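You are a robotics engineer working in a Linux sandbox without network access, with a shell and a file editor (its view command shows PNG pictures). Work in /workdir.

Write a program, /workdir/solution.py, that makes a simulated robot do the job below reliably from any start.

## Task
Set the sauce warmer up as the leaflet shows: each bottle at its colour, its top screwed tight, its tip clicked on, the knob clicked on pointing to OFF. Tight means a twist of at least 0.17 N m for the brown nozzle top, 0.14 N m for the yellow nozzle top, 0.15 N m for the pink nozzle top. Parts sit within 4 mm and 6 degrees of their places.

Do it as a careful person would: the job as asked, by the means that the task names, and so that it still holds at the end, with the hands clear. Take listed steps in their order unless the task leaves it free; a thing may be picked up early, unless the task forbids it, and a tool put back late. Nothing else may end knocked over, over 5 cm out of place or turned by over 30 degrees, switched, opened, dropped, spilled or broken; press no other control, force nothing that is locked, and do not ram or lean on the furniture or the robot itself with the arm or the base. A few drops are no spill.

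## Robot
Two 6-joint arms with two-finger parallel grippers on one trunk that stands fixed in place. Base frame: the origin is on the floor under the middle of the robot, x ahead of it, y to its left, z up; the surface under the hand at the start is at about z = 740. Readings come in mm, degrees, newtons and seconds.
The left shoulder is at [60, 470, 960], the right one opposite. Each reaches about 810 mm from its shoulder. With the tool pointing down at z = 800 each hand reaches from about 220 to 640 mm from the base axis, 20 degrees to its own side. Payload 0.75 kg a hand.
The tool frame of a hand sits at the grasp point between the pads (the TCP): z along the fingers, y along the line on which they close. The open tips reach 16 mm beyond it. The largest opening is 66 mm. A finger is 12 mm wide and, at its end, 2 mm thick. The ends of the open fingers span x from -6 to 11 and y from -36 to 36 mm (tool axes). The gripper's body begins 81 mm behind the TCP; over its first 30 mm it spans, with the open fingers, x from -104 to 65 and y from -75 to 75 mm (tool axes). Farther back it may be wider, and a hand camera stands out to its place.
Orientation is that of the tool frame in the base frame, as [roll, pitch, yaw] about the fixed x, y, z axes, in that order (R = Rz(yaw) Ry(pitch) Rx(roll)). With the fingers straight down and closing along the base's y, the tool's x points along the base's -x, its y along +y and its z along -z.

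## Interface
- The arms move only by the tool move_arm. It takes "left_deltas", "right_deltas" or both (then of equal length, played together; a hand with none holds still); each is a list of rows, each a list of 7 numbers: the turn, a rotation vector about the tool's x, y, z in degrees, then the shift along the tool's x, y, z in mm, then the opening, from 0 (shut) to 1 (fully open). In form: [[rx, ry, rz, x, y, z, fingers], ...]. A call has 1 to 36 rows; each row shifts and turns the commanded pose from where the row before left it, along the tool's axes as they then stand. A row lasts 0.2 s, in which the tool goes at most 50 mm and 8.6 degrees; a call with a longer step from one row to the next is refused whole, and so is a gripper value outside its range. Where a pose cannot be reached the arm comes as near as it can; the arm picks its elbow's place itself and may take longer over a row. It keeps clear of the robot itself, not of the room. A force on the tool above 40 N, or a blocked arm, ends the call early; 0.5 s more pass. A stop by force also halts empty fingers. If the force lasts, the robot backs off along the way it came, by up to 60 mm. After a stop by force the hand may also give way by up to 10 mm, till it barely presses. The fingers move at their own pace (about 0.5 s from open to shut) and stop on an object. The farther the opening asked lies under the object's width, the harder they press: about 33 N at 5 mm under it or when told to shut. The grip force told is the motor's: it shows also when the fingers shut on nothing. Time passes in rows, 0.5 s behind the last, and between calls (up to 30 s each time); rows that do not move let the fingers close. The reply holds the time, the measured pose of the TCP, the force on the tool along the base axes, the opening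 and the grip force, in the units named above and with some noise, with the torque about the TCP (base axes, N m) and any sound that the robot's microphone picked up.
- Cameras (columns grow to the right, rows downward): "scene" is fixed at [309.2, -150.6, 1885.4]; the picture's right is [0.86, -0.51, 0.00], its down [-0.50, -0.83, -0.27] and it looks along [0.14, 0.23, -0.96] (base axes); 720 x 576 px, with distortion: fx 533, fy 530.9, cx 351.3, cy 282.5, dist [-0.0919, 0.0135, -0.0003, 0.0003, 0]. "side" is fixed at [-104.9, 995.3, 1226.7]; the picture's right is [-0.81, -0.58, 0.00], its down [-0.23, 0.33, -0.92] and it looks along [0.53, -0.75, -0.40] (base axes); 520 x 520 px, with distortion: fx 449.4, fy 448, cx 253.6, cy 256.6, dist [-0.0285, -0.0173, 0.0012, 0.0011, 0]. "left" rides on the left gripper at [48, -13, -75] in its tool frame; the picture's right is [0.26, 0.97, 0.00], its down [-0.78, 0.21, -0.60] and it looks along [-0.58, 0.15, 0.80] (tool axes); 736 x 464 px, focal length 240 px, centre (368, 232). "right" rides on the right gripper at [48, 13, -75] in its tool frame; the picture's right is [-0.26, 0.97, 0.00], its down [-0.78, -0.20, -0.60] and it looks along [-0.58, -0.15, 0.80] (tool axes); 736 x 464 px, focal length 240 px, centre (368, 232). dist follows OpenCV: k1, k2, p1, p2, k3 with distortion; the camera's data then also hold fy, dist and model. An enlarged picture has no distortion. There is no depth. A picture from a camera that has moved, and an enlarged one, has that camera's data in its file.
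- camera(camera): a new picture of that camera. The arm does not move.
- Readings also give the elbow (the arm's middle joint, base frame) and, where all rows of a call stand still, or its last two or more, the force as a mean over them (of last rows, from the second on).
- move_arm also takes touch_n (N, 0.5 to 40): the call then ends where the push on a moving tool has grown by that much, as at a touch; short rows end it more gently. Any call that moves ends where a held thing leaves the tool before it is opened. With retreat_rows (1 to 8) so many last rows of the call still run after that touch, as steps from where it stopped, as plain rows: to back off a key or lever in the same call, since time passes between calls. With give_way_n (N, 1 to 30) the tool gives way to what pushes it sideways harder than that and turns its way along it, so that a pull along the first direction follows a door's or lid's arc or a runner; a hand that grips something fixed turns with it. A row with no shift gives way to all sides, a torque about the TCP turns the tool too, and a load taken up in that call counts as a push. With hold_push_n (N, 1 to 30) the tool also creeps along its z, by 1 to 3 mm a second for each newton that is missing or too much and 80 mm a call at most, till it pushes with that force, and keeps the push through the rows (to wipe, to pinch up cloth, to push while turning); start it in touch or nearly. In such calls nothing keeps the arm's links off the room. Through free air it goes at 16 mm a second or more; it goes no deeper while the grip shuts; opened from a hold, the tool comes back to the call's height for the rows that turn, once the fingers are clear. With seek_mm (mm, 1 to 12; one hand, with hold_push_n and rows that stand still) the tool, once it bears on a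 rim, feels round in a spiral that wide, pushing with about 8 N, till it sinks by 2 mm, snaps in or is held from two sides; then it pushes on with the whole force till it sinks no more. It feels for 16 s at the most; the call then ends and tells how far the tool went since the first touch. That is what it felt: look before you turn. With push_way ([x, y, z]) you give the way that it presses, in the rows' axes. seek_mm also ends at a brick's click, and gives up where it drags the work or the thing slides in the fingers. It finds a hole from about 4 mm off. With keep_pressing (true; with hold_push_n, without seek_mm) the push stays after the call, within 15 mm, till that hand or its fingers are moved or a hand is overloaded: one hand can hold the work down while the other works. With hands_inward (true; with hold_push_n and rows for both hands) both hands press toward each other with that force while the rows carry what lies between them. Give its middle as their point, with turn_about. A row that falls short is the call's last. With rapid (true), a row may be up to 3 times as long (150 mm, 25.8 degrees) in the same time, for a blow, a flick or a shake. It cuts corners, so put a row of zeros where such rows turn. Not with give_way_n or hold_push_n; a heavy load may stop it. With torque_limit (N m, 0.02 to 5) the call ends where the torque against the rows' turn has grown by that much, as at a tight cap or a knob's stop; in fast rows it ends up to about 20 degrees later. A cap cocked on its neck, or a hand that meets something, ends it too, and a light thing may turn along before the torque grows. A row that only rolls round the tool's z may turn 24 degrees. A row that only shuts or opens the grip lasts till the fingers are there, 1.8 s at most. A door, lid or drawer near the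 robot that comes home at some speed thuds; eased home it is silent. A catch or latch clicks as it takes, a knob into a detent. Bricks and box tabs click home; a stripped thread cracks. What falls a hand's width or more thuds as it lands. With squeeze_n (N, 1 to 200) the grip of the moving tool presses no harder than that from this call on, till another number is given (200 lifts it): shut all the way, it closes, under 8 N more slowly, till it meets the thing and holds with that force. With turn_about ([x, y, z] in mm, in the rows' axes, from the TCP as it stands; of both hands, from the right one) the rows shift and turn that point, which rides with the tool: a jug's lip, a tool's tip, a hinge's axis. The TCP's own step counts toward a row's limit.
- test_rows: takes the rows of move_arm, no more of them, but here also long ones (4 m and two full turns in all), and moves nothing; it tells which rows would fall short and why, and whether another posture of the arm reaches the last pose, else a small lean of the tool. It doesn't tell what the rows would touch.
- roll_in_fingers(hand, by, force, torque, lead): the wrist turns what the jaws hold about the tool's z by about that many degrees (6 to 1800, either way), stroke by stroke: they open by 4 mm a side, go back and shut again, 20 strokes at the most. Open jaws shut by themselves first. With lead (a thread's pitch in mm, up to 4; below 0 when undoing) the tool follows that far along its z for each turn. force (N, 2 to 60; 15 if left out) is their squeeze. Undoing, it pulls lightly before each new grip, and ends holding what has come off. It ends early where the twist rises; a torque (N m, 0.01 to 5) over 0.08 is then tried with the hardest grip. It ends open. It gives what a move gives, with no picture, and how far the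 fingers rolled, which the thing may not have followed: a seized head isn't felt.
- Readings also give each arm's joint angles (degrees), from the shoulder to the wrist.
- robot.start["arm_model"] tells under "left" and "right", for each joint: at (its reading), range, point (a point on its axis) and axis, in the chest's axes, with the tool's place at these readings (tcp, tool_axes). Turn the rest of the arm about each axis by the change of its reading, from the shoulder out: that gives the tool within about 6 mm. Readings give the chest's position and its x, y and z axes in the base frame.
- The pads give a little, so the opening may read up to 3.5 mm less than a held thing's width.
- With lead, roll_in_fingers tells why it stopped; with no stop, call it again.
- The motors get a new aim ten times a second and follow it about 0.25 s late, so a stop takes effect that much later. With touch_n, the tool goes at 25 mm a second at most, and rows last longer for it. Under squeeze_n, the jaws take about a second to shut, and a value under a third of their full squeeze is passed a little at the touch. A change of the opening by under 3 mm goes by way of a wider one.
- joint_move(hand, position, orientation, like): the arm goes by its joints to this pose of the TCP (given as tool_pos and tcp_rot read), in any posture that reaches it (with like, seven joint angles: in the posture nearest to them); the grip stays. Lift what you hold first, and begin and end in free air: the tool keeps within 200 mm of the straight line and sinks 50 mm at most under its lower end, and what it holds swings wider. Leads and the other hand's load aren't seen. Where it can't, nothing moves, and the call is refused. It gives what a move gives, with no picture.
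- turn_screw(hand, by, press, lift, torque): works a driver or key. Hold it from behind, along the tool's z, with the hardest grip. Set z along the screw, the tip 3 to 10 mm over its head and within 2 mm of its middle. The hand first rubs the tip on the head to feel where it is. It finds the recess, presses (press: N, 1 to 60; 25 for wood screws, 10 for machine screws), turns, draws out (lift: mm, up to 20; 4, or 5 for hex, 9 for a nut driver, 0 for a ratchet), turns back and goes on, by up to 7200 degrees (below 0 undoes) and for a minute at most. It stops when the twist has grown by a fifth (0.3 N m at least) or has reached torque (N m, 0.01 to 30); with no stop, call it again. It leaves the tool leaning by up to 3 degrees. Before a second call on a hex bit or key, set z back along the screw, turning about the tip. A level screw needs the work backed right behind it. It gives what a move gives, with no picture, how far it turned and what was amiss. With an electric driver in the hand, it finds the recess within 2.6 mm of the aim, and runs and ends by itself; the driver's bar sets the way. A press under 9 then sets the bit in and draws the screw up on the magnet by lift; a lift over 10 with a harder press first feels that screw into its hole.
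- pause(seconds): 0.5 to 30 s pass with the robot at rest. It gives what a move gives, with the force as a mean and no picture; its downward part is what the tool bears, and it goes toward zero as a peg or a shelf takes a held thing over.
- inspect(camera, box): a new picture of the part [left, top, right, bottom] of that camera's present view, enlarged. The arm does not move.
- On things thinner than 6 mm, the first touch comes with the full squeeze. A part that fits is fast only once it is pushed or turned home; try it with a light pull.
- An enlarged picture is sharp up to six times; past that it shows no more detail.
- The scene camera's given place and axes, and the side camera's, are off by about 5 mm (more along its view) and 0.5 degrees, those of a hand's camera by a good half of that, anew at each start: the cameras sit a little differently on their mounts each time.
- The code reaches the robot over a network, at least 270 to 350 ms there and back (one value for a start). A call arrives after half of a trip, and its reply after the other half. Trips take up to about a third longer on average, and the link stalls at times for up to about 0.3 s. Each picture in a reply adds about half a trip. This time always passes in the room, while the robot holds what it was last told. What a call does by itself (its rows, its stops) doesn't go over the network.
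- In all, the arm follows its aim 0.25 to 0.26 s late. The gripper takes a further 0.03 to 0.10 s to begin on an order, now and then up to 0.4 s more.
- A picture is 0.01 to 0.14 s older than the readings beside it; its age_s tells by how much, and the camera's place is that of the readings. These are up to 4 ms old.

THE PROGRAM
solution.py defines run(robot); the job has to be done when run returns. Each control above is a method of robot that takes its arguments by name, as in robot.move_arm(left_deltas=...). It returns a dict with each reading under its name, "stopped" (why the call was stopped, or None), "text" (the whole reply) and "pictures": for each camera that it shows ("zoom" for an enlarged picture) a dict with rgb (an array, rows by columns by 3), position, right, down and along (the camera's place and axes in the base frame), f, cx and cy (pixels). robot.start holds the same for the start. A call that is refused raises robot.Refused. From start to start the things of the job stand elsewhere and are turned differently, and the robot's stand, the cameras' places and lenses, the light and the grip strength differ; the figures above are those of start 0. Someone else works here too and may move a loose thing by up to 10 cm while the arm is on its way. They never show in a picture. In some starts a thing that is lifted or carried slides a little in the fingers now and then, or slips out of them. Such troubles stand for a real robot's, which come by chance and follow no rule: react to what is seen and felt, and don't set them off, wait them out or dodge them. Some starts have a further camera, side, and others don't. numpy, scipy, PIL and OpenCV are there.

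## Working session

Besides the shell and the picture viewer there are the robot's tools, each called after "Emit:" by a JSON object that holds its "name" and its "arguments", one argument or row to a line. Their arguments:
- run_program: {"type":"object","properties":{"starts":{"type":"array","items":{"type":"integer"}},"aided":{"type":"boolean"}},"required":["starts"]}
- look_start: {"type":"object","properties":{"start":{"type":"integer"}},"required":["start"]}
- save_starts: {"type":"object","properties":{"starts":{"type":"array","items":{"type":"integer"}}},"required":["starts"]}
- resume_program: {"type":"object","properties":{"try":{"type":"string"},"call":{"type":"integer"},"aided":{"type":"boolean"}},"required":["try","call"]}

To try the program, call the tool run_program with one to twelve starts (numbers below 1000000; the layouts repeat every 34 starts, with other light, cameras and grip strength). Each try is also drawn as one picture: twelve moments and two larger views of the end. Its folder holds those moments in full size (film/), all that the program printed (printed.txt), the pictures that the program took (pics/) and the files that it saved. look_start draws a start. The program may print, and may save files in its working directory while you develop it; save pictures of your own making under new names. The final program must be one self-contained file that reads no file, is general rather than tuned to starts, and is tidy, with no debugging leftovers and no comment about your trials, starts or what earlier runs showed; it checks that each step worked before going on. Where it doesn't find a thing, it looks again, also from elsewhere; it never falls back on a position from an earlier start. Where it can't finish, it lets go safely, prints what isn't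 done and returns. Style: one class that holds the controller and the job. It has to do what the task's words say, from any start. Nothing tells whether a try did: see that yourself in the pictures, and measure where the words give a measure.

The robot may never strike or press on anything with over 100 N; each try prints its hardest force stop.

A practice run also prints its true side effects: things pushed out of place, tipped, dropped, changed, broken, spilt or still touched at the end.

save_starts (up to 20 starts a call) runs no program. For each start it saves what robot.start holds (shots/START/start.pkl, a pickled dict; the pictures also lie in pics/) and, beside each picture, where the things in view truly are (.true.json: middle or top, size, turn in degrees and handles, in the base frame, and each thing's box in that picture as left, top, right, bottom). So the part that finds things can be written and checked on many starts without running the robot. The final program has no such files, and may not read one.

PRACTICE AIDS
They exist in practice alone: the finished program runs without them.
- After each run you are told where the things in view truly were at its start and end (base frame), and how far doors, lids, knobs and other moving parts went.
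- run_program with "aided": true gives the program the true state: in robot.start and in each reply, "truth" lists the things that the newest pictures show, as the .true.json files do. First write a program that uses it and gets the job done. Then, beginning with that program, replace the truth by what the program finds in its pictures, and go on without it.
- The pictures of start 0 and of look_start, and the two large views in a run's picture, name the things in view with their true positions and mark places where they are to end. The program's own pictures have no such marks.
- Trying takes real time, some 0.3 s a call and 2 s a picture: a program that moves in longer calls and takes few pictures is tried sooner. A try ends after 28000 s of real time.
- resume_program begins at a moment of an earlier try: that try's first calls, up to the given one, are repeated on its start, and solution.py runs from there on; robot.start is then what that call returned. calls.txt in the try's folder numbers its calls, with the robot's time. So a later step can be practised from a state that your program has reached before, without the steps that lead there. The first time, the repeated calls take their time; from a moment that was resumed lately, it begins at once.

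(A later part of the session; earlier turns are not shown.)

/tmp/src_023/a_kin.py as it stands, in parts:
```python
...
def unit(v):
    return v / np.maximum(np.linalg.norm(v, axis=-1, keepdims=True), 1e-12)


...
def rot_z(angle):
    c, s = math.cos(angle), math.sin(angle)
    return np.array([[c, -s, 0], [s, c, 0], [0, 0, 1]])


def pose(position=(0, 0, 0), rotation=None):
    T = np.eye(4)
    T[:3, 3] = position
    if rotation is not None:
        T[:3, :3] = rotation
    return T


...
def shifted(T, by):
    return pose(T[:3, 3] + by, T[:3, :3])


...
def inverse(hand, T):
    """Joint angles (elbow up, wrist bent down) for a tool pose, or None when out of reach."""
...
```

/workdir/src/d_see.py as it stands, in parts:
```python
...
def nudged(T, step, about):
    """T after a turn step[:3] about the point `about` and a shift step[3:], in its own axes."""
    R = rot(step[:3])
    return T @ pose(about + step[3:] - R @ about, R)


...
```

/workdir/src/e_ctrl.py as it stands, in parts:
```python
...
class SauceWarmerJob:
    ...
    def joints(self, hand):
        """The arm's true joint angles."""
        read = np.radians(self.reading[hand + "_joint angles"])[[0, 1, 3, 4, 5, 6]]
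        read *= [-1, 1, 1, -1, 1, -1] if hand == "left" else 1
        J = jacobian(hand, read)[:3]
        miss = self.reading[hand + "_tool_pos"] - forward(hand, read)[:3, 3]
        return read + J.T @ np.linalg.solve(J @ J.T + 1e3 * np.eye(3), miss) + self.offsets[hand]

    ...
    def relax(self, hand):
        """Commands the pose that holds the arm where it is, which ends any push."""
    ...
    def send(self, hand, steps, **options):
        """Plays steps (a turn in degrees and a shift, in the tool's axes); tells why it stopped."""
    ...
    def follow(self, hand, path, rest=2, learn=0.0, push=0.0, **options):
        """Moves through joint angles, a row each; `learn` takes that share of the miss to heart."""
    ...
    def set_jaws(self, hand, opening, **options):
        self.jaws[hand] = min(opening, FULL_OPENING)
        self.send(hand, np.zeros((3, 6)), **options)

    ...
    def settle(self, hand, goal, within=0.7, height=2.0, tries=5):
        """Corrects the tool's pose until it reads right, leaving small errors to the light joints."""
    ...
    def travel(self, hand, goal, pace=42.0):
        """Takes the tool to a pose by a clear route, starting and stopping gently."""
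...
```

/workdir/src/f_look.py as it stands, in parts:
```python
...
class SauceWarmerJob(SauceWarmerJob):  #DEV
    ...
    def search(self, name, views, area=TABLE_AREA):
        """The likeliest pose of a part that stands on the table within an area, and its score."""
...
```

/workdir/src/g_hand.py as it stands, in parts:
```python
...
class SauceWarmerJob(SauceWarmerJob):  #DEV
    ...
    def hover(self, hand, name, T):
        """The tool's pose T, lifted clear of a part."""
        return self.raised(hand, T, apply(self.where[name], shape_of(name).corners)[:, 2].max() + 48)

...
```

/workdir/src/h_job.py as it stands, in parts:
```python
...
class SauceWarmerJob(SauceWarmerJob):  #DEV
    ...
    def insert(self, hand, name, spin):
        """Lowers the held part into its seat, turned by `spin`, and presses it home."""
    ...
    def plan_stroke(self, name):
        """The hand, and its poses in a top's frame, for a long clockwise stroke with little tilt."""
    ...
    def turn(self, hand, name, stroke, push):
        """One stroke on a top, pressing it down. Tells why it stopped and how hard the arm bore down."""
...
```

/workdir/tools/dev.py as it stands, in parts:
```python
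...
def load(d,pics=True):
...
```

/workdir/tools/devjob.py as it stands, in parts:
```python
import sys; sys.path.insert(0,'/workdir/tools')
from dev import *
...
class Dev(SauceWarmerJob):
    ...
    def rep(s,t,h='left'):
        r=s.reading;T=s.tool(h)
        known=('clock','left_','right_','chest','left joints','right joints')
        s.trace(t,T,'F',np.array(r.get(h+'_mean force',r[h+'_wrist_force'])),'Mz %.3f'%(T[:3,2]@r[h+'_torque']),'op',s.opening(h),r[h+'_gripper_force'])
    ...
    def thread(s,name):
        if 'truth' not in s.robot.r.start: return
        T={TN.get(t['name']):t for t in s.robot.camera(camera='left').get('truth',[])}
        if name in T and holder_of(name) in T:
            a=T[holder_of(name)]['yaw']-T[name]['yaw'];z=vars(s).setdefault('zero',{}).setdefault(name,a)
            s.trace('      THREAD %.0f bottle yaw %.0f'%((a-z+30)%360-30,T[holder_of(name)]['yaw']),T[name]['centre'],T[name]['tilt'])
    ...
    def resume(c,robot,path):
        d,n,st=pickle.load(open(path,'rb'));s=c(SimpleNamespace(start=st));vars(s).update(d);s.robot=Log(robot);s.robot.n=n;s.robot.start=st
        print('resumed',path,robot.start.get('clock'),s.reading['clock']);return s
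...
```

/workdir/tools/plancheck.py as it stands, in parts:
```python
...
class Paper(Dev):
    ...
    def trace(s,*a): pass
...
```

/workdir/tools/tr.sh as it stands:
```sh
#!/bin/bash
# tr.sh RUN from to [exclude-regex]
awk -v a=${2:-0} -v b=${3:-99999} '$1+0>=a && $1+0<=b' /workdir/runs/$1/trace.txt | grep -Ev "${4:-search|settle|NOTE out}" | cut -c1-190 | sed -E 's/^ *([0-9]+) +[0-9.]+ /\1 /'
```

```bash
cd /workdir; cat > tools/scr.py <<'EOF'
import sys,re
for run in sys.argv[1:]:
    print('==',run);out=''
    for l in open(f'/workdir/runs/{run}/trace.txt'):
        w=l.split()
        if ' stroke ' in l: print(out);out='%s %s n%s %s:'%(w[0],w[3][0],w[4],w[-1][:-1])
        elif 'NOTE stopped' in l and out: out+=' %s%s'%('T' if 'torque' in l else 'F' if 'force' in l else '?',re.search(r'row (\d+)',l)[1])
        elif w[2]=='turned': out+=' %s/p%s/f%.0f'%(w[3],w[5],float(re.search(r'F \[(.*?)\]',l)[1].split()[2]))
        elif 'THREAD' in l and out: out+='=%s |'%w[3]
        elif 'SAVED tight' in l or 'FAILED' in l: print(out,' '.join(w[2:4]));out=''
EOF
python3 tools/scr.py 024_start2 024_start5 024_start8 | grep -v '^$' | cut -c1-700
```

```text
== 024_start2
215 l n41 t0.0:=0 | 300/p4/f2=254 | 600/p4/f3=161 | 900/p12/f12=-16 | T6 900/p15/f5=-13 | 1200/p15/f18=-8 | T20 1312/p18/f6=-8 | SAVED tight
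320 l n41 t0.0:=0 | 300/p4/f1=279 | 600/p4/f5=206 | T27 765/p12/f3=-10 | 1065/p12/f14=-1 | 1365/p15/f14=-1 | 1665/p18/f20=0 | T7 1680/p21/f2=0 | SAVED tight
413 l n17 t8.0:=0 | 120/p4/f2=109 | 240/p4/f8=207 | 360/p4/f2=305 | 480/p4/f3=57 | 600/p4/f7=167 | 720/p12/f17=286 | 840/p15/f21=-7 | 960/p16/f26=-5 | F4 960/p18/f1=-5 | 1080/p16/f22=1 | F5 1080/p19/f1=1 | 1200/p16/f21=1 | T14 1260/p19/f2=1 | F6 1260/p19/f-0=1 | 1380/p16/f23=1 | T15 1455/p16/f2=1 | SAVED tight
== 024_start5
 FAILED travel:257
238 l n41 t0.0:=0 | 300/p4/f6=271 | 600/p4/f6=172 | T28 772/p12/f2=-20 | 1072/p12/f15=-15 | 1372/p15/f17=-11 | 1672/p18/f19=-9 | 1972/p21/f22=-9 | F5 1972/p24/f3=-8 | F31 2152/p22/f2=0 | F30 2340/p19/f0=0 | FAILED screw:223
335 l n41 t0.0:=0 | 660/p4/f3=0 | T28 832/p12/f1=0 | 1132/p12/f8=-1 | 1432/p15/f18=0 | 1732/p18/f22=0 | F32 1927/p21/f-0=0 | 2227/p18/f19=0 | F5 2227/p21/f3=0 | 2528/p19/f21=0 | F30 2708/p21/f0=0 | FAILED screw:223
437 l n41 t0.0:=0 | 660/p4/f2=0 | 960/p12/f12=0 | T8 982/p15/f2=0 | 1282/p15/f16=0 | F6 1282/p18/f4=0 | 1582/p16/f15=0 | T10 1612/p18/f2=0 | SAVED tight
547 l n41 t0.0:=0 | 300/p4/f6=255 | T15 375/p4/f-2=326 | 675/p12/f12=262 | T4 675/p15/f3=262 | SAVED tight
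642 l n41 t0.0:=0 | 300/p4/f5=246 | 600/p4/f-1=64 | T9 630/p12/f5=95 | 930/p12/f10=-21 | F28 1095/p15/f2=-7 | 1395/p12/f14=-7 | 1695/p16/f15=0 | F28 1867/p18/f6=0 | F26 2025/p16/f4=0 | T12 2077/p14/f9=0 | SAVED tight
== 024_start8
216 l n41 t0.0:=0 | 300/p4/f1=195 | 600/p4/f1=55 | 900/p12/f8=-19 | 1200/p15/f17=-7 | 1500/p18/f20=-4 | 1800/p20/f23=-5 | 2100/p20/f17=0 | 2400/p23/f19=0 | F5 2400/p26/f2=0 | T9 2422/p24/f2=1 | FAILED screw:223
317 l n41 t0.0:=1 | 660/p4/f7=0 | 960/p12/f16=0 | 1260/p15/f16=0 | 1560/p18/f22=1 | T31 1755/p21/f3=0 | T13 1807/p21/f4=1 | SAVED tight
420 l n41 t0.0:=0 | 300/p4/f3=277 | 600/p4/f3=157 | 900/p12/f14=-18 | 1200/p15/f11=-7 | T36 1440/p18/f-1=-2 | 1740/p18/f16=-1 | T10 1770/p21/f2=-2 | SAVED tight
545 l n15 t22.0:=0 | 105/p4/f7=96 | 210/p4/f2=186 | 315/p4/f4=275 | 420/p4/f4=-3 | 525/p4/f5=88 | 630/p4/f5=184 | 735/p12/f17=286 | F6 735/p15/f0=292 | 840/p12/f20=-12 | F6 840/p16/f-4=-11 | 945/p13/f18=-11 | F5 945/p14/f1=-11 | 1050/p12/f16=-11 | 1155/p15/f20=-10 | 1260/p16/f21=-7 | 1365/p16/f20=-7 | 1470/p17/f23=-7 | FAILED screw:223
683 l n13 t16.0:=-7 | 450/p4/f6=-7 | 540/p4/f5=-7 | 630/p4/f5=-7 | 720/p12/f16=-7 | 810/p14/f21=-7 | F5 810/p17/f-0=-7 | F5 810/p14/f-5=-7 | 900/p12/f17=-7 | 990/p14/f19=-8 | 1080/p15/f20=-7 | 1170/p15/f21=-7 | F5 1170/p18/f0=-7 | 1260/p15/f21=-7 | 1350/p18/f22=-6 | F5 1350/p17/f0=-6 | 1440/p15/f19=-6 | F5 1440/p15/f0=-6 | 1530/p13/f18=-6 | F6 1530/p15/f-5=-6 | FAILED screw:223
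835 l n13 t16.0:=-6 | 450/p4/f6=-6 | 540/p4/f6=-6 | 630/p4/f5=-6 | 720/p12/f17=-6 | 810/p14/f19=-6 | 900/p16/f23=-6 | 990/p18/f23=-6 | 1080/p17/f21=-6 | 1170/p17/f22=-6 | 1260/p16/f21=-6 | 1350/p16/f20=-6 | F5 1350/p17/f-5=-6 | 1440/p14/f19=-5 | F6 1440/p17/f-4=-5 | F6 1440/p14/f1=-6 | 1530/p12/f16=-5 | 1620/p15/f20=-5 | 1710/p16/f21=-5 | 1800/p16/f21=-6 | FAILED screw:223
984 l n13 t16.0:=-6 | 450/p4/f3=-6 | 540/p4/f4=-6 | 630/p4/f4=-6 | 720/p12/f17=-6 | 810/p14/f19=-5 | F5 810/p17/f1=-6 | 900/p14/f19=-6 | F6 900/p16/f-4=-6 | 990/p13/f18=-6 | F5 990/p16/f1=-5 | 1080/p14/f18=-6 | F5 1080/p15/f-0=-6 | 1170/p13/f17=-6 | 1260/p15/f20=-6 | 1350/p16/f19=-5 | 1440/p16/f20=-6 | 1530/p16/f21=-6 | F6 1530/p17/f-5=-6 | 1620/p14/f19=-6 | FAILED screw:223
```

```bash
cd /workdir && grep SAVED runs/024_start5/trace.txt | head -12 | awk '{printf "%s:%s%s ",$1,$4,$5}'; tools/tr.sh 024_start5 238 300 'search|settle|NOTE out| held ' | cut -c1-170; cat > solution.py <<'EOF'
import sys; sys.path.insert(0,'/workdir/tools')
from devjob import *
def run(robot):
    j=Dev.resume(robot,'/workdir/runs/024_start5/state_brown_top.pkl');n='brown top'
    h,st=j.plan_stroke(n);j.thread(n);j.jaws[h]=52
    j.travel(h,j.hover(h,n,j.where[n]@st[0]))
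    for k in range(2): j.turn(h,n,st,6);j.thread(n)
    j.turn(h,n,st[:22],2);j.thread(n)
    def grip():
        j.relax(h);j.set_jaws(h,52)
        q=j.joints(h);q0=inverse(h,j.where[n]@st[0]);j.follow(h,[q+(q0-q)*s for s in np.linspace(0,1,12)[1:]])
        j.settle(h,j.where[n]@st[0],1.0,1.5,3);j.set_jaws(h,0)
        return j.joints(h)-q0
    def at(d,a,side=(0,0,0)): return inverse(h,shifted(j.where[n],side)@pose(rotation=rot_z(-a*DEG))@st[0])+d
    def press(d,p,side=(0,0,0),rows=14):
        j.ways[h][1:3]=1
        s=j.follow(h,[at(d,0,np.array(side)*u) for u in np.linspace(0,1,rows)],push=p*np.linspace(0.1,1,rows)**.7,rest=0);j.rep(f'pressed {p} {side}',h)
    def spin(a,rows,**k):
        step=nudged(np.eye(4),np.r_[0,0,a*DEG,0,0,0],PADS);q6=j.joints(h)[5]
        s=j.send(h,[np.r_[0,0,a,step[:3,3]]]*rows,**k);j.rep('spun %.1f of %.0f %s'%((j.joints(h)[5]-q6)/DEG,a*rows,k),h);return s
    for L in (0.03,0.06,0.09,0.12,0.15,0.18,0.22):
        d=grip();press(d,24)
        j.send(h,np.zeros((5,6)));j.rep('rested',h)
        spin(1.2,36,torque_limit=L);j.thread(n)
    out=unit((j.where[n][:3,3]-SHOULDER[h])*[1,1,0]);tan=np.cross(UP,out)
    for p,side in ((6,0*out),(12,0*out),(18,0*out),(24,0*out),(12,8*tan),(12,-8*tan),(12,6*out),(12,-6*out),(12,14*tan),(12,-14*tan)):
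        d=grip();press(d,p,side.round(1))
        for k in range(3): spin(5,6)
        j.thread(n)
EOF
```

```text
38:survey 48:failed48 106:pan 128:plate 167:brownbottle 189:yellowbottle 212:pinkbottle 238:browntop 330:failed330 432:failed432 501:tightbrown 547:yellowtop 238 measure brown top 0.83 1.00 <452.9 205.0 905.4 y-97.1 t0.3> [-0.02 -0.85 -0.74] 
238 seated brown top [0.07 -0.89 -0.74] -0.65 -0.00
238 SAVED brown top
238 stroke left 41 <-1.7 -1.1 21.7 y33.1 t0.0>
239       THREAD 0 bottle yaw 50 [456.0, 205.0, 927.0] 0
245 turned 300 push 4 [-1.3 -2.   1.2] <449.7 203.1 925.8 y-3.9 t0.4> F [13.3 -10.9 6.3] Mz -0.081 op 38.90 33.10
250       THREAD 271 bottle yaw 21 [456.0, 202.0, 925.0] 0
254 turned 600 push 4 [-0.9 -1.  -0.2] <450.1 204.0 921.9 y-4.5 t0.2> F [12.7 -10.5 6.0] Mz -0.078 op 38.90 32.90
259       THREAD 172 bottle yaw -18 [457.0, 203.0, 923.0] 1
262    NOTE stopped in row 28 (left hand): the torque grew by the amount asked; the commanded pose is now the measured one
262 turned 772 push 12 [ 1.1 -3.  -1.1] <455.3 200.3 920.0 y125.4 t0.6> F [-4.0 2.0 2.0] Mz 0.049 op 38.60 32.90
266       THREAD -20 bottle yaw -21 [458.0, 203.0, 921.0] 0
270 turned 1072 push 12 [-1.8  0.1 -0.4] <449.3 205.2 920.7 y-3.6 t0.1> F [12.2 -9.7 14.9] Mz -0.160 op 38.90 33.00
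275       THREAD -15 bottle yaw 44 [457.0, 205.0, 921.0] 0
280 turned 1372 push 15 [-2.7 -0.2 -1.1] <448.3 204.8 920.0 y-3.8 t0.2> F [8.4 -6.6 16.7] Mz -0.100 op 38.60 33.00
285       THREAD -11 bottle yaw 108 [454.0, 205.0, 921.0] 0
290 turned 1672 push 18 [-1.8  1.1 -2.6] <449.3 206.1 918.5 y-3.9 t0.3> F [9.2 -6.1 19.2] Mz -0.190 op 38.30 32.90
295       THREAD -9 bottle yaw 170 [455.0, 206.0, 921.0] 0
299 turned 1972 push 21 [-1.9 -1.7 -1.3] <449.1 203.3 919.8 y-3.5 t0.1> F [12.3 -8.9 21.8] Mz -0.251 op 38.90 33.10
```

```bash
cd /workdir; head -5 solution.py; ls runs | tail -3
```

```text
import sys; sys.path.insert(0,'/workdir/tools')
from devjob import *
def run(robot):
    j=Dev.resume(robot,'/workdir/runs/024_start5/state_brown_top.pkl');n='brown top'
    h,st=j.plan_stroke(n);j.thread(n);j.jaws[h]=52
024_start5
024_start7
024_start8
```

Emit:
{"name": "resume_program", "arguments": {
  "try": "024_start5",
  "call": 238,
  "aided": true
}}

```text
start 5: the program ran to its end; ended at 965 s after 188 calls; force stops 9, the hardest at 40 N; side effects: sw choc top is still touched; picture: runs/025_start5/film.png
truly, at the start (base frame, mm): warmer housing middle [437.0, 103.0, 788.0], turned -98.0 degrees; water pan middle [596.0, 457.0, 782.0], turned -45.0 degrees; bottle plate middle [407.0, 450.0, 757.0], turned -86.0 degrees; brown squeeze bottle middle [560.0, -301.0, 814.0], turned 57.0 degrees; yellow squeeze bottle middle [465.0, -111.0, 814.0], turned -116.0 degrees; pink squeeze bottle middle [553.0, -210.0, 814.0], turned 99.0 degrees; brown nozzle top middle [270.0, -3.0, 761.0], turned -58.0 degrees; brown tip cap middle [308.0, -181.0, 749.0], turned -63.0 degrees; yellow nozzle top middle [403.0, -248.0, 761.0], turned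 -85.0 degrees; yellow tip cap middle [418.0, -421.0, 749.0], turned -120.0 degrees; pink nozzle top middle [375.0, -176.0, 761.0], turned 99.0 degrees; pink tip cap middle [303.0, 69.0, 749.0], turned 120.0 degrees; thermostat knob middle [288.0, -72.0, 753.0], turned 172.0 degrees; leaflet middle [664.0, 83.0, 873.0], turned -93.0 degrees
truly, at the end (base frame, mm): warmer housing middle [437.0, 103.0, 788.0], turned -98.0 degrees; water pan middle [445.0, 135.0, 802.0], turned -98.0 degrees; bottle plate middle [444.0, 133.0, 852.0], turned -98.0 degrees; brown squeeze bottle middle [454.0, 202.0, 838.0], turned -40.0 degrees; yellow squeeze bottle middle [445.0, 134.0, 838.0], turned -34.0 degrees; pink squeeze bottle middle [436.0, 64.0, 838.0], turned 139.0 degrees; brown nozzle top middle [453.0, 202.0, 921.0], turned -163.0 degrees; brown tip cap middle [308.0, -181.0, 749.0], turned -63.0 degrees; yellow nozzle top middle [403.0, -248.0, 761.0], turned -85.0 degrees; yellow tip cap middle [418.0, -421.0, 749.0], turned -120.0 degrees; pink nozzle top middle [375.0, -176.0, 761.0], turned 99.0 degrees; pink tip cap middle [303.0, 69.0, 749.0], turned 120.0 degrees; thermostat knob middle [288.0, -72.0, 753.0], turned 172.0 degrees; leaflet middle [664.0, 83.0, 873.0], turned -93.0 degrees
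resumed /workdir/runs/024_start5/state_brown_top.pkl 514.0 513.7
```

```bash
cd /workdir && tools/tr.sh 025_start5 0 999 | sed -E 's/NOTE stopped in row ([0-9]+) \(left hand\): the (\w+).*/STOP \1 \2/; s/ op .*//' | cut -c1-130
```

```text
239       THREAD 0 bottle yaw 50 [456.0, 205.0, 927.0] 0
245 turned 300 push 6 [-1.3 -0.6  0.8] <449.8 204.4 925.4 y-3.7 t0.1> F [13.2 -10.2 8.0] Mz -0.100
250       THREAD 293 bottle yaw 43 [456.0, 204.0, 925.0] 0
254 turned 600 push 6 [-1.4 -1.   0.7] <449.7 204.1 922.8 y-3.9 t0.2> F [12.9 -10.3 8.1] Mz -0.109
259       THREAD 218 bottle yaw 29 [457.0, 203.0, 922.0] 0
265 turned 757 push 2 [ 1.4 -2.6  1.1] <455.9 201.0 922.2 y138.4 t0.2> F [1.6 -0.9 7.4] Mz -0.122
269       THREAD -28 bottle yaw -15 [457.0, 203.0, 921.0] 0
275    STOP 12 force
275 pressed 24 (0, 0, 0) <451.8 206.9 920.6 y-63.8 t0.1> F [-1.1 0.0 4.1] Mz -0.010
276 rested <451.9 206.9 920.8 y-63.8 t0.2> F [-0.4 0.1 2.3] Mz -0.010
277    STOP 3 torque
277 spun 2.0 of 43 {'torque_limit': 0.03} <452.2 207.1 920.9 y-65.8 t0.2> F [0.50 -0.10 1.40] Mz 0.050
278       THREAD -29 bottle yaw -17 [457.0, 203.0, 922.0] 0
283    STOP 10 force
283 pressed 24 (0, 0, 0) <451.9 208.0 920.9 y-63.6 t0.3> F [-1.5 1.7 2.1] Mz -0.010
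284 rested <452.0 207.9 921.2 y-63.6 t0.4> F [-1.7 0.9 1.8] Mz -0.020
285 spun 42.7 of 43 {'torque_limit': 0.06} <451.9 207.7 921.3 y-106.3 t0.4> F [-1.3 0.2 1.6] Mz -0.061
286       THREAD -28 bottle yaw -59 [454.0, 204.0, 922.0] 1
294    STOP 10 force
294 pressed 24 (0, 0, 0) <451.0 207.9 921.0 y-64.1 t0.6> F [-1.0 1.3 3.6] Mz -0.020
295 rested <451.0 207.7 921.2 y-64.1 t0.6> F [-0.7 0.5 1.9] Mz 0.049
296 spun 43.0 of 43 {'torque_limit': 0.09} <451.3 207.9 921.3 y-107.0 t0.6> F [-2.7 3.6 -2.3] Mz -0.029
297       THREAD -28 bottle yaw -102 [453.0, 204.0, 922.0] 0
302    STOP 12 force
302 pressed 24 (0, 0, 0) <450.6 206.5 919.7 y-63.8 t0.1> F [-0.3 0.2 4.6] Mz 0.010
303 rested <450.7 206.5 919.9 y-63.8 t0.1> F [-0.5 -0.2 2.4] Mz -0.020
304 spun 43.4 of 43 {'torque_limit': 0.12} <451.0 206.9 920.0 y-107.0 t0.2> F [0.90 -0.60 1.10] Mz -0.030
305       THREAD -28 bottle yaw -145 [453.0, 204.0, 922.0] 0
311    STOP 13 force
311 pressed 24 (0, 0, 0) <450.8 206.2 920.7 y-64.4 t0.1> F [-1.0 0.2 5.3] Mz -0.020
312 rested <450.9 206.1 921.0 y-64.4 t0.0> F [-0.7 -0.2 2.0] Mz -0.070
313 spun 42.8 of 43 {'torque_limit': 0.15} <451.8 206.6 920.6 y-107.1 t0.1> F [-4.0 2.7 -1.4] Mz -0.030
314       THREAD -27 bottle yaw 173 [455.0, 206.0, 921.0] 0
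320    STOP 12 force
320 pressed 24 (0, 0, 0) <452.6 207.2 921.2 y-63.6 t0.4> F [-1.1 -0.7 4.4] Mz -0.030
321 rested <452.7 207.1 921.4 y-63.6 t0.5> F [-0.5 -0.0 2.1] Mz 0.020
322 spun 42.5 of 43 {'torque_limit': 0.18} <452.9 207.5 921.5 y-106.2 t0.4> F [3.9 -1.8 2.2] Mz -0.051
323       THREAD -28 bottle yaw 130 [456.0, 206.0, 922.0] 0
328    STOP 10 force
328 pressed 24 (0, 0, 0) <453.2 207.1 921.2 y-63.9 t0.1> F [-1.0 0.8 4.3] Mz -0.050
329 rested <453.3 207.0 921.4 y-63.9 t0.1> F [-0.3 -0.0 2.4] Mz 0.020
330 spun 42.7 of 43 {'torque_limit': 0.22} <453.5 207.5 921.4 y-106.6 t0.1> F [2.2 -1.4 2.6] Mz -0.071
331       THREAD -27 bottle yaw 88 [457.0, 207.0, 921.0] 0
337 pressed 6 [ 0. -0. -0.] <451.1 207.2 921.3 y-63.9 t0.6> F [9.0 -5.2 20.5] Mz -0.005
338 spun 29.7 of 30 {} <450.4 206.6 921.4 y-93.5 t0.5> F [-9.5 6.8 9.1] Mz -0.091
339 spun 29.9 of 30 {} <452.1 207.5 921.3 y-123.2 t0.7> F [-2.2 1.8 12.6] Mz -0.119
340 spun 30.2 of 30 {} <452.5 207.3 921.3 y-153.5 t0.7> F [-6.4 4.2 12.6] Mz -0.140
341       THREAD -20 bottle yaw 6 [455.0, 207.0, 921.0] 1
346 pressed 12 [ 0. -0. -0.] <451.3 206.6 921.3 y-64.1 t0.6> F [4.0 -3.4 26.6] Mz -0.083
347 spun 29.0 of 30 {} <449.4 204.4 921.2 y-93.2 t0.9> F [0.2 -2.3 25.0] Mz -0.233
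348 spun 29.9 of 30 {} <449.2 204.5 921.1 y-123.1 t0.8> F [-7.1 3.4 22.6] Mz -0.205
349 spun 30.5 of 30 {} <450.1 205.0 921.1 y-153.5 t0.7> F [-11.0 6.9 21.1] Mz -0.231
350       THREAD -12 bottle yaw -76 [453.0, 205.0, 921.0] 1
355 pressed 18 [ 0. -0. -0.] <451.4 206.4 920.7 y-64.3 t0.3> F [-6.7 3.7 30.0] Mz -0.062
356    STOP 3 force
356 spun 6.1 of 30 {} <451.8 206.7 921.3 y-70.4 t0.4> F [-0.6 0.1 2.9] Mz 0.020
357 spun 29.3 of 30 {} <451.2 207.4 921.9 y-99.7 t0.3> F [-5.4 4.3 -0.4] Mz -0.020
358 spun 30.1 of 30 {} <451.9 206.6 922.0 y-129.8 t0.3> F [-5.0 3.7 -0.5] Mz -0.070
359       THREAD -8 bottle yaw -138 [454.0, 205.0, 922.0] 1
364    STOP 12 force
364 pressed 24 [ 0. -0. -0.] <452.3 206.7 921.8 y-64.0 t0.3> F [-1.4 -0.1 4.5] Mz -0.050
365 spun 30.0 of 30 {} <452.5 207.1 922.2 y-93.9 t0.3> F [-0.20 -0.90 1.20] Mz -0.090
366 spun 29.6 of 30 {} <452.9 206.5 923.3 y-123.5 t0.4> F [-0.7 0.5 2.9] Mz -0.061
367 spun 30.1 of 30 {} <453.6 206.2 925.0 y-153.6 t0.5> F [-3.3 2.7 0.9] Mz -0.031
368       THREAD -8 bottle yaw 133 [457.0, 206.0, 924.0] 1
373 pressed 12 [ 4.5  6.6 -0. ] <453.0 209.4 920.9 y-64.2 t0.7> F [4.1 -7.5 27.9] Mz -0.052
374 spun 28.9 of 30 {} <452.4 210.7 920.9 y-92.9 t0.7> F [-3.6 -1.7 25.7] Mz -0.382
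375 spun 30.2 of 30 {} <452.5 210.6 920.9 y-123.1 t0.7> F [-12.9 3.9 19.0] Mz -0.329
376 spun 30.1 of 30 {} <453.3 210.2 921.0 y-153.1 t0.9> F [-13.2 3.3 19.3] Mz -0.318
377       THREAD -8 bottle yaw 44 [454.0, 209.0, 921.0] 1
382 pressed 12 [-4.5 -6.6  0. ] <450.7 204.7 921.5 y-64.2 t1.0> F [1.3 3.1 22.9] Mz -0.017
383 spun 29.2 of 30 {} <450.1 203.4 921.4 y-93.4 t0.7> F [-5.5 6.3 20.5] Mz -0.227
384 spun 30.1 of 30 {} <450.1 203.0 921.5 y-123.4 t0.6> F [-9.7 8.0 16.3] Mz -0.158
385 spun 29.9 of 30 {} <451.1 202.1 921.5 y-153.2 t0.5> F [-7.5 7.1 17.9] Mz -0.226
386       THREAD -8 bottle yaw -45 [454.0, 202.0, 921.0] 1
392 pressed 12 [ 5.  -3.4 -0. ] <454.1 206.4 919.2 y-64.2 t0.5> F [-13.7 10.4 16.0] Mz -0.022
393 spun 29.0 of 30 {} <457.0 207.5 919.1 y-92.8 t0.8> F [-7.6 3.8 20.9] Mz -0.309
394 spun 29.8 of 30 {} <458.6 206.9 918.9 y-122.5 t0.6> F [-12.8 7.9 19.2] Mz -0.279
395 spun 30.2 of 30 {} <459.1 205.6 918.4 y-152.7 t0.4> F [-5.2 4.1 19.6] Mz -0.257
396       THREAD -8 bottle yaw -134 [458.0, 204.0, 921.0] 0
401 pressed 12 [-5.   3.4  0. ] <446.4 207.9 921.6 y-63.8 t1.3> F [17.8 -11.3 13.8] Mz -0.064
402 spun 29.5 of 30 {} <446.8 208.8 921.8 y-93.1 t1.3> F [1.1 -1.3 5.8] Mz -0.155
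403 spun 30.2 of 30 {} <448.2 209.5 922.1 y-123.2 t1.4> F [7.4 -4.0 5.9] Mz -0.150
404 spun 30.1 of 30 {} <449.1 209.0 922.0 y-153.2 t1.5> F [2.4 -1.4 4.7] Mz -0.125
405       THREAD -8 bottle yaw 137 [450.0, 208.0, 922.0] 2
411 pressed 12 [ 7.8 11.6 -0. ] <454.5 208.6 919.9 y-64.9 t1.3> F [3.9 -8.9 28.9] Mz -0.097
412 spun 28.8 of 30 {} <453.7 209.0 919.6 y-93.5 t1.5> F [-4.5 -5.2 24.5] Mz -0.317
413 spun 30.5 of 30 {} <453.6 208.5 919.5 y-124.0 t1.6> F [-11.8 1.4 18.1] Mz -0.228
414 spun 29.8 of 30 {} <454.3 208.6 919.4 y-153.7 t1.5> F [-15.9 3.4 19.3] Mz -0.319
415       THREAD -6 bottle yaw 49 [457.0, 208.0, 921.0] 0
422 pressed 12 [ -7.8 -11.6   0. ] <449.7 202.2 920.3 y-63.7 t1.3> F [2.3 4.3 24.9] Mz -0.089
423 spun 28.9 of 30 {} <448.5 202.0 920.1 y-92.5 t0.9> F [4.9 2.2 24.1] Mz -0.297
424 spun 30.0 of 30 {} <448.6 202.0 919.9 y-122.4 t0.8> F [-9.9 12.1 18.9] Mz -0.225
425 spun 30.2 of 30 {} <449.9 201.6 920.0 y-152.6 t0.8> F [-8.0 12.2 18.3] Mz -0.240
426       THREAD -5 bottle yaw -39 [453.0, 202.0, 921.0] 0
```

```bash
cd /workdir && tools/tr.sh 024_start5 540 590 'search|NOTE out| held ' | sed -E 's/NOTE stopped in row ([0-9]+) \(left hand\): the (\w+).*/STOP \1 \2/' | cut -c1-150;  tools/tr.sh 024_start5 642 680 'search|settle|NOTE out| held ' | sed -E 's/NOTE stopped in row ([0-9]+) \(left hand\): the (\w+).*/STOP \1 \2/' | cut -c1-150; cat > /tmp/t7.py <<'EOF'
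import sys; sys.path.insert(0,'/workdir/tools')
from devjob import *
L=load('runs/024_start5',False)
np.set_printoptions(precision=2)
for i,(n,k,r) in enumerate(L):
    if 555<i<570 and 'torque_limit' in k: print(i,r['stopped']);print(np.array(k['left_deltas'])[:18,:6])
EOF
python3 /tmp/t7.py
```

```text
540 sunk 4.1 off [ 3.1 -3.9] <446.4 130.7 927.8 y97.3 t0.4> F [-4.9 3.0 3.0] Mz -0.088 op 38.60 33.10
541 home [ 3.5 -3.6 -0.3] <446.9 130.9 924.5 y97.2 t0.7> F [-15.2 13.6 5.5] Mz -0.008 op 38.60 33.40
547 measure yellow top 0.81 1.00 <445.9 133.6 905.0 y-97.6 t0.1> [2.7 -1.7 -1.0] 
547 seated yellow top [2.8 -1.7 -1.0] -0.93 -0.00
547 SAVED yellow top
547 stroke left 41 <-1.8 -0.9 21.7 y26.5 t0.0>
548       THREAD 0 bottle yaw -34 [448.0, 133.0, 927.0] 0
550 settle [0.50 1.03 -1.17] [0.35 0.05 0.14]
553 turned 300 push 4 [-1.7 -0.2  1.1] <442.3 133.8 925.2 y-11.1 t0.1> F [15.1 -14.7 5.5] Mz -0.011 op 38.60 32.90
558       THREAD 255 bottle yaw -79 [446.0, 133.0, 925.0] 0
559 settle [-0.43 -1.45 0.51] [-0.21 -0.29 0.07]
560 settle [0.16 -0.85 1.40] [-0.29 -0.38 0.06]
562    STOP 15 torque
562 turned 375 push 4 [ 0.5 -0.2 -1.9] <448.1 134.5 921.6 y-144.2 t0.5> F [-4.1 4.5 -2.1] Mz 0.101 op 38.30 32.70
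566       THREAD 326 bottle yaw -81 [448.0, 135.0, 924.0] 0
567 settle [0.2 -0.0 -2.4] [-0.03 0.24 -0.04]
568 settle [0.74 -0.38 1.00] [-0.14 -0.21 -0.05]
571 turned 675 push 12 [-1.4  1.4 -1.6] <442.6 135.3 919.4 y-10.8 t0.3> F [9.3 -8.0 12.1] Mz -0.022 op 38.60 33.30
576       THREAD 262 bottle yaw -85 [447.0, 135.0, 922.0] 0
577 settle [-1.17 -1.03 -0.15] [-0.02 0.07 -0.10]
578 settle [-0.67 -0.92 0.34] [-0.10 0.01 -0.04]
580    STOP 4 torque
580 turned 675 push 15 [-0.3  0.7 -0.5] <445.0 136.2 920.6 y-71.1 t0.4> F [-0.4 -0.2 3.1] Mz 0.020 op 38.90 33.40
584       THREAD 262 bottle yaw -85 [447.0, 136.0, 922.0] 0
587 measure yellow top 0.83 1.00 <445.7 135.4 900.6 y-97.6 t0.3> [2.5 0.1 0.7] 
587 seated yellow top [2.6 -0.0 0.7] 0.75 -0.00
587 SAVED tight yellow top
587 plan pink top 5.03 right True <-2.9 -0.8 23.7 y-165.0 t22.0> <433.0 64.9 905.1 y37.5 t0.0>
590 measure pink top 0.69 1.00 <374.2 -175.3 738.9 y0.0 t0.4> [0.52 -0.08 -1.08] 
642 measure pink top 0.69 1.00 <437.4 64.3 904.2 y-97.5 t0.4> [2.1 0.9 -0.8] 
642 seated pink top [1.9 0.8 -0.8] -0.61 0.00
642 SAVED pink top
642 stroke left 41 <-1.9 -0.7 21.7 y20.4 t0.0>
643       THREAD 0 bottle yaw 144 [439.0, 63.0, 927.0] 0
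650 turned 300 push 4 [-0.5 -0.7 -0.6] <434.7 64.1 922.8 y-17.3 t0.3> F [17.2 -20.1 4.8] Mz -0.071 op 38.60 33.00
655       THREAD 246 bottle yaw 90 [439.0, 64.0, 925.0] 0
659 turned 600 push 4 [-2.1 -1.2 -1.5] <433.1 63.6 919.3 y-17.1 t0.2> F [6.3 -7.5 -1.1] Mz -0.009 op 38.90 33.00
664       THREAD 64 bottle yaw -33 [437.0, 63.0, 924.0] 0
670    STOP 9 torque
670 turned 630 push 12 [2.1 1.  2.5] <439.9 67.1 923.1 y-109.3 t0.3> F [5.2 -5.8 4.9] Mz 0.039 op 38.60 33.00
674       THREAD 95 bottle yaw -35 [437.0, 63.0, 923.0] 0
679 turned 930 push 12 [-0.6 -0.  -2.8] <434.7 64.7 917.1 y-17.0 t0.3> F [8.4 -10.0 10.5] Mz -0.060 op 38.90 32.70
562 stopped in row 15 (left hand): the torque grew by the amount asked; the commanded pose is now the measured one
[[-0.07 -0.1   0.05 -0.14  0.26  0.56]
 [-0.18 -0.34  0.03 -0.58  0.56  3.04]
 [-0.18 -0.34  0.03 -0.58  0.56  3.03]
 [-0.18 -0.34  0.03 -0.57  0.56  3.03]
 [ 0.3   0.49  7.78  2.1  -1.9  -2.86]
 [ 0.14  0.17  7.47  0.74 -1.01 -1.06]
 [-0.02 -0.02  7.5  -0.05 -0.19  0.06]
 [-0.07 -0.05  7.5  -0.17 -0.02  0.08]
 [-0.1  -0.06  7.5  -0.19  0.09  0.08]
 [-0.11 -0.04  7.5  -0.15  0.12  0.08]
 [-0.1  -0.02  7.5  -0.08  0.07  0.08]
 [-0.07 -0.01  7.5  -0.02 -0.    0.07]
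 [-0.05  0.    7.5   0.02 -0.08  0.07]
 [-0.03  0.    7.5   0.04 -0.14  0.07]
 [-0.02  0.01  7.5   0.05 -0.19  0.06]
 [-0.01  0.    7.5   0.05 -0.22  0.06]
 [-0.    0.    7.5   0.04 -0.24  0.06]
 [-0.    0.    7.5   0.04 -0.26  0.06]]
```

```bash
cd /workdir && sed -i "s|out+=' %s/p%s/f%.0f'%(w\[3\],w\[5\],|out+=' %s/p%s/m%.0f/f%.0f'%(w[3],w[5],-100*float(re.search(r'Mz (\\\\S+)',l)[1]),|" tools/scr.py && python3 tools/scr.py 024_start7 024_start30 | grep -v '^$' | sed -E 's/ [0-9]+\/p/ p/g' | cut -c1-420 | awk 'NR<=7 || (NR>=9)' | head -18
```

```text
== 024_start7
228 l n41 t0.0:=0 | p4/m6/f3=231 | p4/m1/f-0=125 | p12/m5/f13=-20 | p15/m16/f16=-12 | p18/m12/f21=-10 | p21/m13/f25=0 | F5 p22/m-4/f6=0 | F29 p19/m-8/f2=0 | p17/m15/f15=0 | p20/m13/f16=0 | FAILED screw:223
327 l n41 t0.0:=0 | p4/m7/f6=0 | p12/m8/f13=0 | T8 p15/m-8/f5=0 | p15/m12/f14=0 | F30 p18/m-1/f-4=0 | p16/m11/f18=0 | T11 p18/m-12/f4=0 | SAVED tight
442 l n19 t4.0:=0 | p4/m6/f5=110 | p4/m-0/f4=220 | p4/m4/f7=-18 | p4/m1/f4=85 | p12/m2/f16=219 | p15/m15/f20=-12 | p16/m12/f25=-8 | F6 p19/m-2/f-3=-8 | F5 p16/m-6/f1=-8 | p14/m11/f19=-8 | p15/m10/f21=-8 | T14 p16/m-4/f2=-8 | p16/m15/f24=-8 | T4 p18/m-0/f2=-8 | SAVED tight
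592 l n17 t30.0:=0 | p4/m-2/f7=99 | p4/m6/f7=205 | p4/m16/f6=309 | p4/m2/f6=56 | p4/m19/f8=159 | p12/m4/f20=276 | F6 p15/m0/f-4=279 | p12/m23/f21=-12 | p13/m17/f21=-8 | p14/m7/f22=-7 | p13/m23/f22=-6 | p13/m18/f21=-5 | T4 p14/m3/f3=-6 | p14/m10/f23=-6 | p14/m13/f23=-5 | p13/m10/f22=-6 | FAILED screw:223
732 l n17 t30.0:=-6 | p4/m22/f8=-6 | p4/m4/f6=-5 | p12/m18/f20=-5 | p14/m27/f21=-6 | p14/m16/f23=-6 | p14/m12/f23=-5 | p14/m16/f22=-5 | p14/m17/f23=-5 | p13/m12/f22=-5 | p14/m27/f22=-5 | p13/m17/f22=-5 | p12/m20/f20=-5 | p14/m16/f23=-5 | p15/m11/f24=-5 | F5 p15/m-3/f0=-5 | p12/m23/f20=-5 | FAILED screw:223
869 l n17 t30.0:=-5 | p4/m22/f9=-5 | p4/m-3/f7=-4 | p12/m26/f20=-5 | F5 p13/m-0/f-3=-5 | p11/m21/f20=-4 | p12/m25/f20=-5 | p13/m23/f22=-4 | F5 p14/m-0/f-4=-4 | p11/m22/f19=-5 | p12/m19/f21=-5 | p13/m25/f25=-5 | F5 p16/m-2/f-2=-5 | p13/m23/f21=-5 | p14/m24/f23=-4 | F6 p16/m1/f-3=-5 | p14/m20/f22=-5 | FAILED screw:223
== 024_start30
262 l n41 t0.0:=0 | p4/m6/f6=207 | p4/m3/f3=28 | p12/m3/f13=319 | p15/m8/f16=-13 | p18/m15/f20=-9 | F28 p20/m-7/f2=-5 | F29 p17/m-0/f-4=-5 | p15/m11/f16=-6 | p18/m7/f18=-5 | F29 p21/m-5/f4=-6 | FAILED screw:223
369 l n41 t0.0:=-6 | p4/m-1/f1=-5 | p12/m7/f15=-6 | F29 p15/m-3/f-2=-5 | p12/m16/f16=-5 | T13 p16/m-3/f1=-6 | p16/m14/f18=-5 | p17/m11/f21=-5 | F29 p19/m-7/f1=-5 | p17/m14/f14=-5 | F6 p20/m-6/f2=-5 | FAILED screw:223
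473 l n41 t0.0:=-5 | p4/m6/f7=-5 | T10 p12/m-6/f4=-5 | p12/m10/f11=-6 | F28 p15/m-8/f-0=-5 | T16 p12/m-11/f0=-5 | SAVED tight
568 l n19 t12.0:=0 | p4/m7/f4=115 | p4/m-2/f4=239 | p4/m3/f5=-3 | p4/m6/f5=118 | p12/m10/f17=250 | p15/m12/f22=-10 | p17/m12/f23=-8 | F5 p16/m-4/f-4=-8 | p14/m13/f19=-8 | F5 p16/m-5/f-5=-8 | p13/m9/f18=-7 | p15/m6/f19=0 | F5 p17/m-2/f-5=0 | p14/m8/f19=0 | p16/m12/f21=0 | FAILED screw:223
685 l n19 t12.0:=0 | p4/m16/f6=0 | p4/m4/f11=0 | p12/m8/f17=0 | p14/m13/f19=0 | F5 p16/m-3/f-5=0 | p13/m13/f18=0 | p15/m12/f20=0 | T3 p16/m0/f-0=0 | F5 p16/m-4/f-5=0 | p13/m7/f17=0 | p16/m12/f20=0 | F5 p17/m-5/f-5=0 | p14/m19/f22=0 | F6 p17/m-4/f-6=0 | F5 p15/m-3/f-5=-1 | FAILED screw:223
801 l n19 t12.0:=-1 | p4/m3/f4=0 | p4/m11/f4=0 | p12/m11/f16=0 | p15/m10/f21=0 | T23 p18/m-2/f3=0 | F5 p18/m-3/f-6=0 | p15/m4/f20=0 | p16/m4/f20=0 | F4 p18/m-3/f-0=0 | p15/m7/f20=0 | F6 p17/m-1/f-6=0 | p14/m10/f19=-1 | T4 p16/m2/f-0=0 | SAVED tight
952 l n13 t22.0:=0 | p4/m4/f4=85 | p4/m-0/f5=168 | T5 p4/m-1/f-4=171 | p12/m-6/f17=255 | p15/m5/f19=-13 | p17/m8/f21=77 | F5 p18/m-1/f-4=79 | p16/m10/f22=170 | F6 p17/m2/f-4=174 | p14/m8/f19=263 | p16/m18/f23=-15 | F5 p17/m-1/f-5=-13 | T13 p14/m0/f8=-7 | SAVED tight
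```

```bash
cd /workdir && cat > solution.py <<'EOF'
import sys; sys.path.insert(0,'/workdir/tools')
from devjob import *
def run(robot):
    j=Dev.resume(robot,'/workdir/runs/024_start5/state_brown_top.pkl');n='brown top'
    h,st=j.plan_stroke(n);st=[P@pose([2,0,0]) for P in st];j.thread(n);j.jaws[h]=52
    j.travel(h,j.hover(h,n,j.where[n]@st[0]))
    for k in range(2): j.turn(h,n,st,5);j.thread(n)
    j.turn(h,n,st[:22],-4);j.thread(n)
    def grip():
        j.relax(h);j.set_jaws(h,52)
        q=j.joints(h);q0=inverse(h,j.where[n]@st[0]);j.follow(h,[q+(q0-q)*s for s in np.linspace(0,1,12)[1:]])
        j.settle(h,j.where[n]@st[0],1.0,1.5,3);j.set_jaws(h,0)
        return j.joints(h)-q0
    def at(d,a,side=(0,0,0)): return inverse(h,shifted(j.where[n],side)@pose(rotation=rot_z(-a*DEG))@st[0])+d
    def press(d,p,side=(0,0,0),rows=8):
        j.ways[h][1:3]=1
        s=j.follow(h,[at(d,0,np.array(side)*u) for u in np.linspace(0,1,rows)],push=p*np.linspace(0.1,1,rows)**.7,rest=0);j.rep(f'pressed {p} {side}',h)
    def spin(a,rows,**k):
        q6=j.joints(h)[5]
        s=j.send(h,[np.r_[0,0,a,0,0,0]]*rows,**k);j.rep('spun %.1f of %.0f %s'%((j.joints(h)[5]-q6)/DEG,a*rows,k.get('torque_limit')),h);return s
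    out=unit((j.where[n][:3,3]-SHOULDER[h])*[1,1,0]);tan=np.cross(UP,out)
    for L in (0.06,0.09,0.12,0.15,0.18,0.21,0.24):
        d=grip();press(d,13,(10*tan).round())
        spin(1.2,36,torque_limit=L);j.thread(n)
    for p,side,a in ((13,0,5),(13,0,2),(13,10,5),(13,20,5),(13,-20,5),(13,20,2)):
        d=grip();press(d,p,(side*tan).round(1))
        spin(a,20,torque_limit=0.19)
        j.thread(n)
EOF
```

```text
(no output)
```

Emit:
{"name": "resume_program", "arguments": {
  "try": "024_start5",
  "call": 238,
  "aided": true
}}

```text
start 5: the program ran to its end; ended at 852 s after 132 calls; force stops 0; side effects: sw choc top is still touched; picture: runs/026_start5/film.png
truly, at the start (base frame, mm): warmer housing middle [437.0, 103.0, 788.0], turned -98.0 degrees; water pan middle [596.0, 457.0, 782.0], turned -45.0 degrees; bottle plate middle [407.0, 450.0, 757.0], turned -86.0 degrees; brown squeeze bottle middle [560.0, -301.0, 814.0], turned 57.0 degrees; yellow squeeze bottle middle [465.0, -111.0, 814.0], turned -116.0 degrees; pink squeeze bottle middle [553.0, -210.0, 814.0], turned 99.0 degrees; brown nozzle top middle [270.0, -3.0, 761.0], turned -58.0 degrees; brown tip cap middle [308.0, -181.0, 749.0], turned -63.0 degrees; yellow nozzle top middle [403.0, -248.0, 761.0], turned -85.0 degrees; yellow tip cap middle [418.0, -421.0, 749.0], turned -120.0 degrees; pink nozzle top middle [375.0, -176.0, 761.0], turned 99.0 degrees; pink tip cap middle [303.0, 69.0, 749.0], turned 120.0 degrees; thermostat knob middle [288.0, -72.0, 753.0], turned 172.0 degrees; leaflet middle [664.0, 83.0, 873.0], turned -93.0 degrees
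truly, at the end (base frame, mm): warmer housing middle [437.0, 103.0, 788.0], turned -98.0 degrees; water pan middle [446.0, 134.0, 802.0], turned -98.0 degrees; bottle plate middle [447.0, 136.0, 851.0], turned -98.0 degrees; brown squeeze bottle middle [457.0, 207.0, 839.0], turned 29.0 degrees; yellow squeeze bottle middle [446.0, 134.0, 838.0], turned -34.0 degrees; pink squeeze bottle middle [436.0, 64.0, 839.0], turned 138.0 degrees; brown nozzle top middle [460.0, 209.0, 922.0], turned -94.0 degrees; brown tip cap middle [308.0, -181.0, 749.0], turned -63.0 degrees; yellow nozzle top middle [403.0, -248.0, 761.0], turned -85.0 degrees; yellow tip cap middle [418.0, -421.0, 749.0], turned -120.0 degrees; pink nozzle top middle [375.0, -176.0, 761.0], turned 99.0 degrees; pink tip cap middle [303.0, 69.0, 749.0], turned 120.0 degrees; thermostat knob middle [288.0, -72.0, 753.0], turned 172.0 degrees; leaflet middle [664.0, 83.0, 873.0], turned -93.0 degrees
resumed /workdir/runs/024_start5/state_brown_top.pkl 514.0 513.7
```

```bash
cd /workdir && cat > tools/tr.sh <<'EOF'
#!/bin/bash
# tr.sh RUN from to [exclude-regex]
awk -v a=${2:-0} -v b=${3:-99999} '$1+0>=a && $1+0<=b' /workdir/runs/$1/trace.txt | grep -Ev "${4:-search|settle|NOTE out}" | sed -E 's/^ *([0-9]+) +[0-9.]+ +/\1 /; s/NOTE stopped in row ([0-9]+) \(\w+ hand\): (.{18}).*/STOP \1 \2/; s/ op (\S+) .*/ op \1/' | cut -c1-170
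EOF
tools/tr.sh 026_start5 0 999 | sed -E 's/<[^>]*>//; s/ op .*//'
```

```text
239 THREAD 0 bottle yaw 50 [456.0, 205.0, 927.0] 0
245 turned 300 push 5 [ 0.6 -0.8  0.3]  F [1.3 -1.3 16.0] Mz -0.081
250 THREAD 293 bottle yaw 43 [457.0, 204.0, 925.0] 0
254 turned 600 push 5 [-1.3 -0.6 -0.3]  F [5.0 -4.9 19.5] Mz -0.131
259 THREAD 225 bottle yaw 35 [456.0, 203.0, 922.0] 0
262 turned 757 push -4 [-0.3 -1.9  0.1]  F [5.1 -5.1 4.2] Mz -0.063
266 THREAD 238 bottle yaw -110 [457.0, 204.0, 922.0] 0
271 pressed 13 [ 6.  8. -0.]  F [-17.0 6.1 18.2] Mz -0.061
272 spun 42.9 of 43 0.06  F [-0.5 -1.9 24.8] Mz -0.164
273 THREAD 279 bottle yaw -112 [459.0, 206.0, 922.0] 0
278 pressed 13 [ 6.  8. -0.]  F [-10.0 3.0 17.1] Mz -0.104
279 spun 43.1 of 43 0.09  F [-0.5 -3.5 23.3] Mz -0.181
280 THREAD 319 bottle yaw -116 [458.0, 209.0, 921.0] 1
286 pressed 13 [ 6.  8. -0.]  F [-10.8 4.0 19.2] Mz -0.115
287 spun 43.0 of 43 0.12  F [-8.6 2.7 19.3] Mz -0.262
288 THREAD -15 bottle yaw -133 [459.0, 207.0, 921.0] 1
296 pressed 13 [ 6.  8. -0.]  F [-5.1 -1.2 20.7] Mz -0.080
297 STOP 10 the torque grew by
297 spun 9.4 of 43 0.15  F [0.3 -0.8 3.9] Mz 0.029
298 THREAD -12 bottle yaw -140 [459.0, 207.0, 921.0] 0
303 pressed 13 [ 6.  8. -0.]  F [-8.3 2.4 20.3] Mz -0.083
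304 spun 42.5 of 43 0.18  F [-11.6 2.4 20.6] Mz -0.228
305 THREAD -10 bottle yaw 180 [458.0, 208.0, 921.0] 0
310 pressed 13 [ 6.  8. -0.]  F [-6.1 -0.3 20.6] Mz -0.087
311 spun 42.5 of 43 0.21  F [-1.8 -3.2 24.1] Mz -0.267
312 THREAD -10 bottle yaw 138 [456.0, 208.0, 921.0] 0
319 pressed 13 [ 6.  8. -0.]  F [-12.1 2.1 16.0] Mz -0.115
320 spun 42.5 of 43 0.24  F [0.1 -6.2 22.5] Mz -0.340
321 THREAD -6 bottle yaw 98 [457.0, 208.0, 921.0] 1
329 pressed 13 [ 0.  0. -0.]  F [9.7 -6.8 27.7] Mz -0.070
330 STOP 3 the torque grew by
330 spun 10.9 of 100 0.19  F [0.1 0.8 3.6] Mz 0.080
331 THREAD -6 bottle yaw 88 [454.0, 207.0, 921.0] 0
336 pressed 13 [ 0.  0. -0.]  F [9.0 -6.1 27.1] Mz -0.081
337 STOP 5 the torque grew by
337 spun 6.9 of 40 0.19  F [-0.9 -0.5 3.6] Mz 0.040
338 THREAD -6 bottle yaw 80 [455.0, 207.0, 921.0] 0
344 pressed 13 [ 5.6  8.3 -0. ]  F [5.8 -8.1 26.7] Mz -0.082
345 STOP 3 the torque grew by
345 spun 10.4 of 100 0.19  F [-0.8 0.1 3.2] Mz 0.078
346 THREAD -6 bottle yaw 70 [457.0, 208.0, 921.0] 0
353 pressed 13 [11.2 16.6 -0. ]  F [-9.9 -3.5 22.5] Mz -0.123
354 STOP 7 the torque grew by
354 spun 26.8 of 100 0.19  F [1.5 -1.0 3.1] Mz 0.035
355 THREAD -5 bottle yaw 44 [458.0, 209.0, 921.0] 1
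361 pressed 13 [-11.2 -16.6   0. ]  F [4.5 8.8 22.3] Mz 0.068
362 STOP 3 the torque grew by
362 spun 10.1 of 100 0.19  F [0.2 1.4 3.2] Mz 0.083
363 THREAD -5 bottle yaw 34 [452.0, 200.0, 922.0] 2
368 pressed 13 [11.2 16.6 -0. ]  F [-13.2 -1.4 21.0] Mz 0.048
369 STOP 4 the torque grew by
369 spun 3.2 of 40 0.19  F [1.0 -0.4 2.4] Mz 0.025
370 THREAD -6 bottle yaw 29 [460.0, 209.0, 922.0] 3
```

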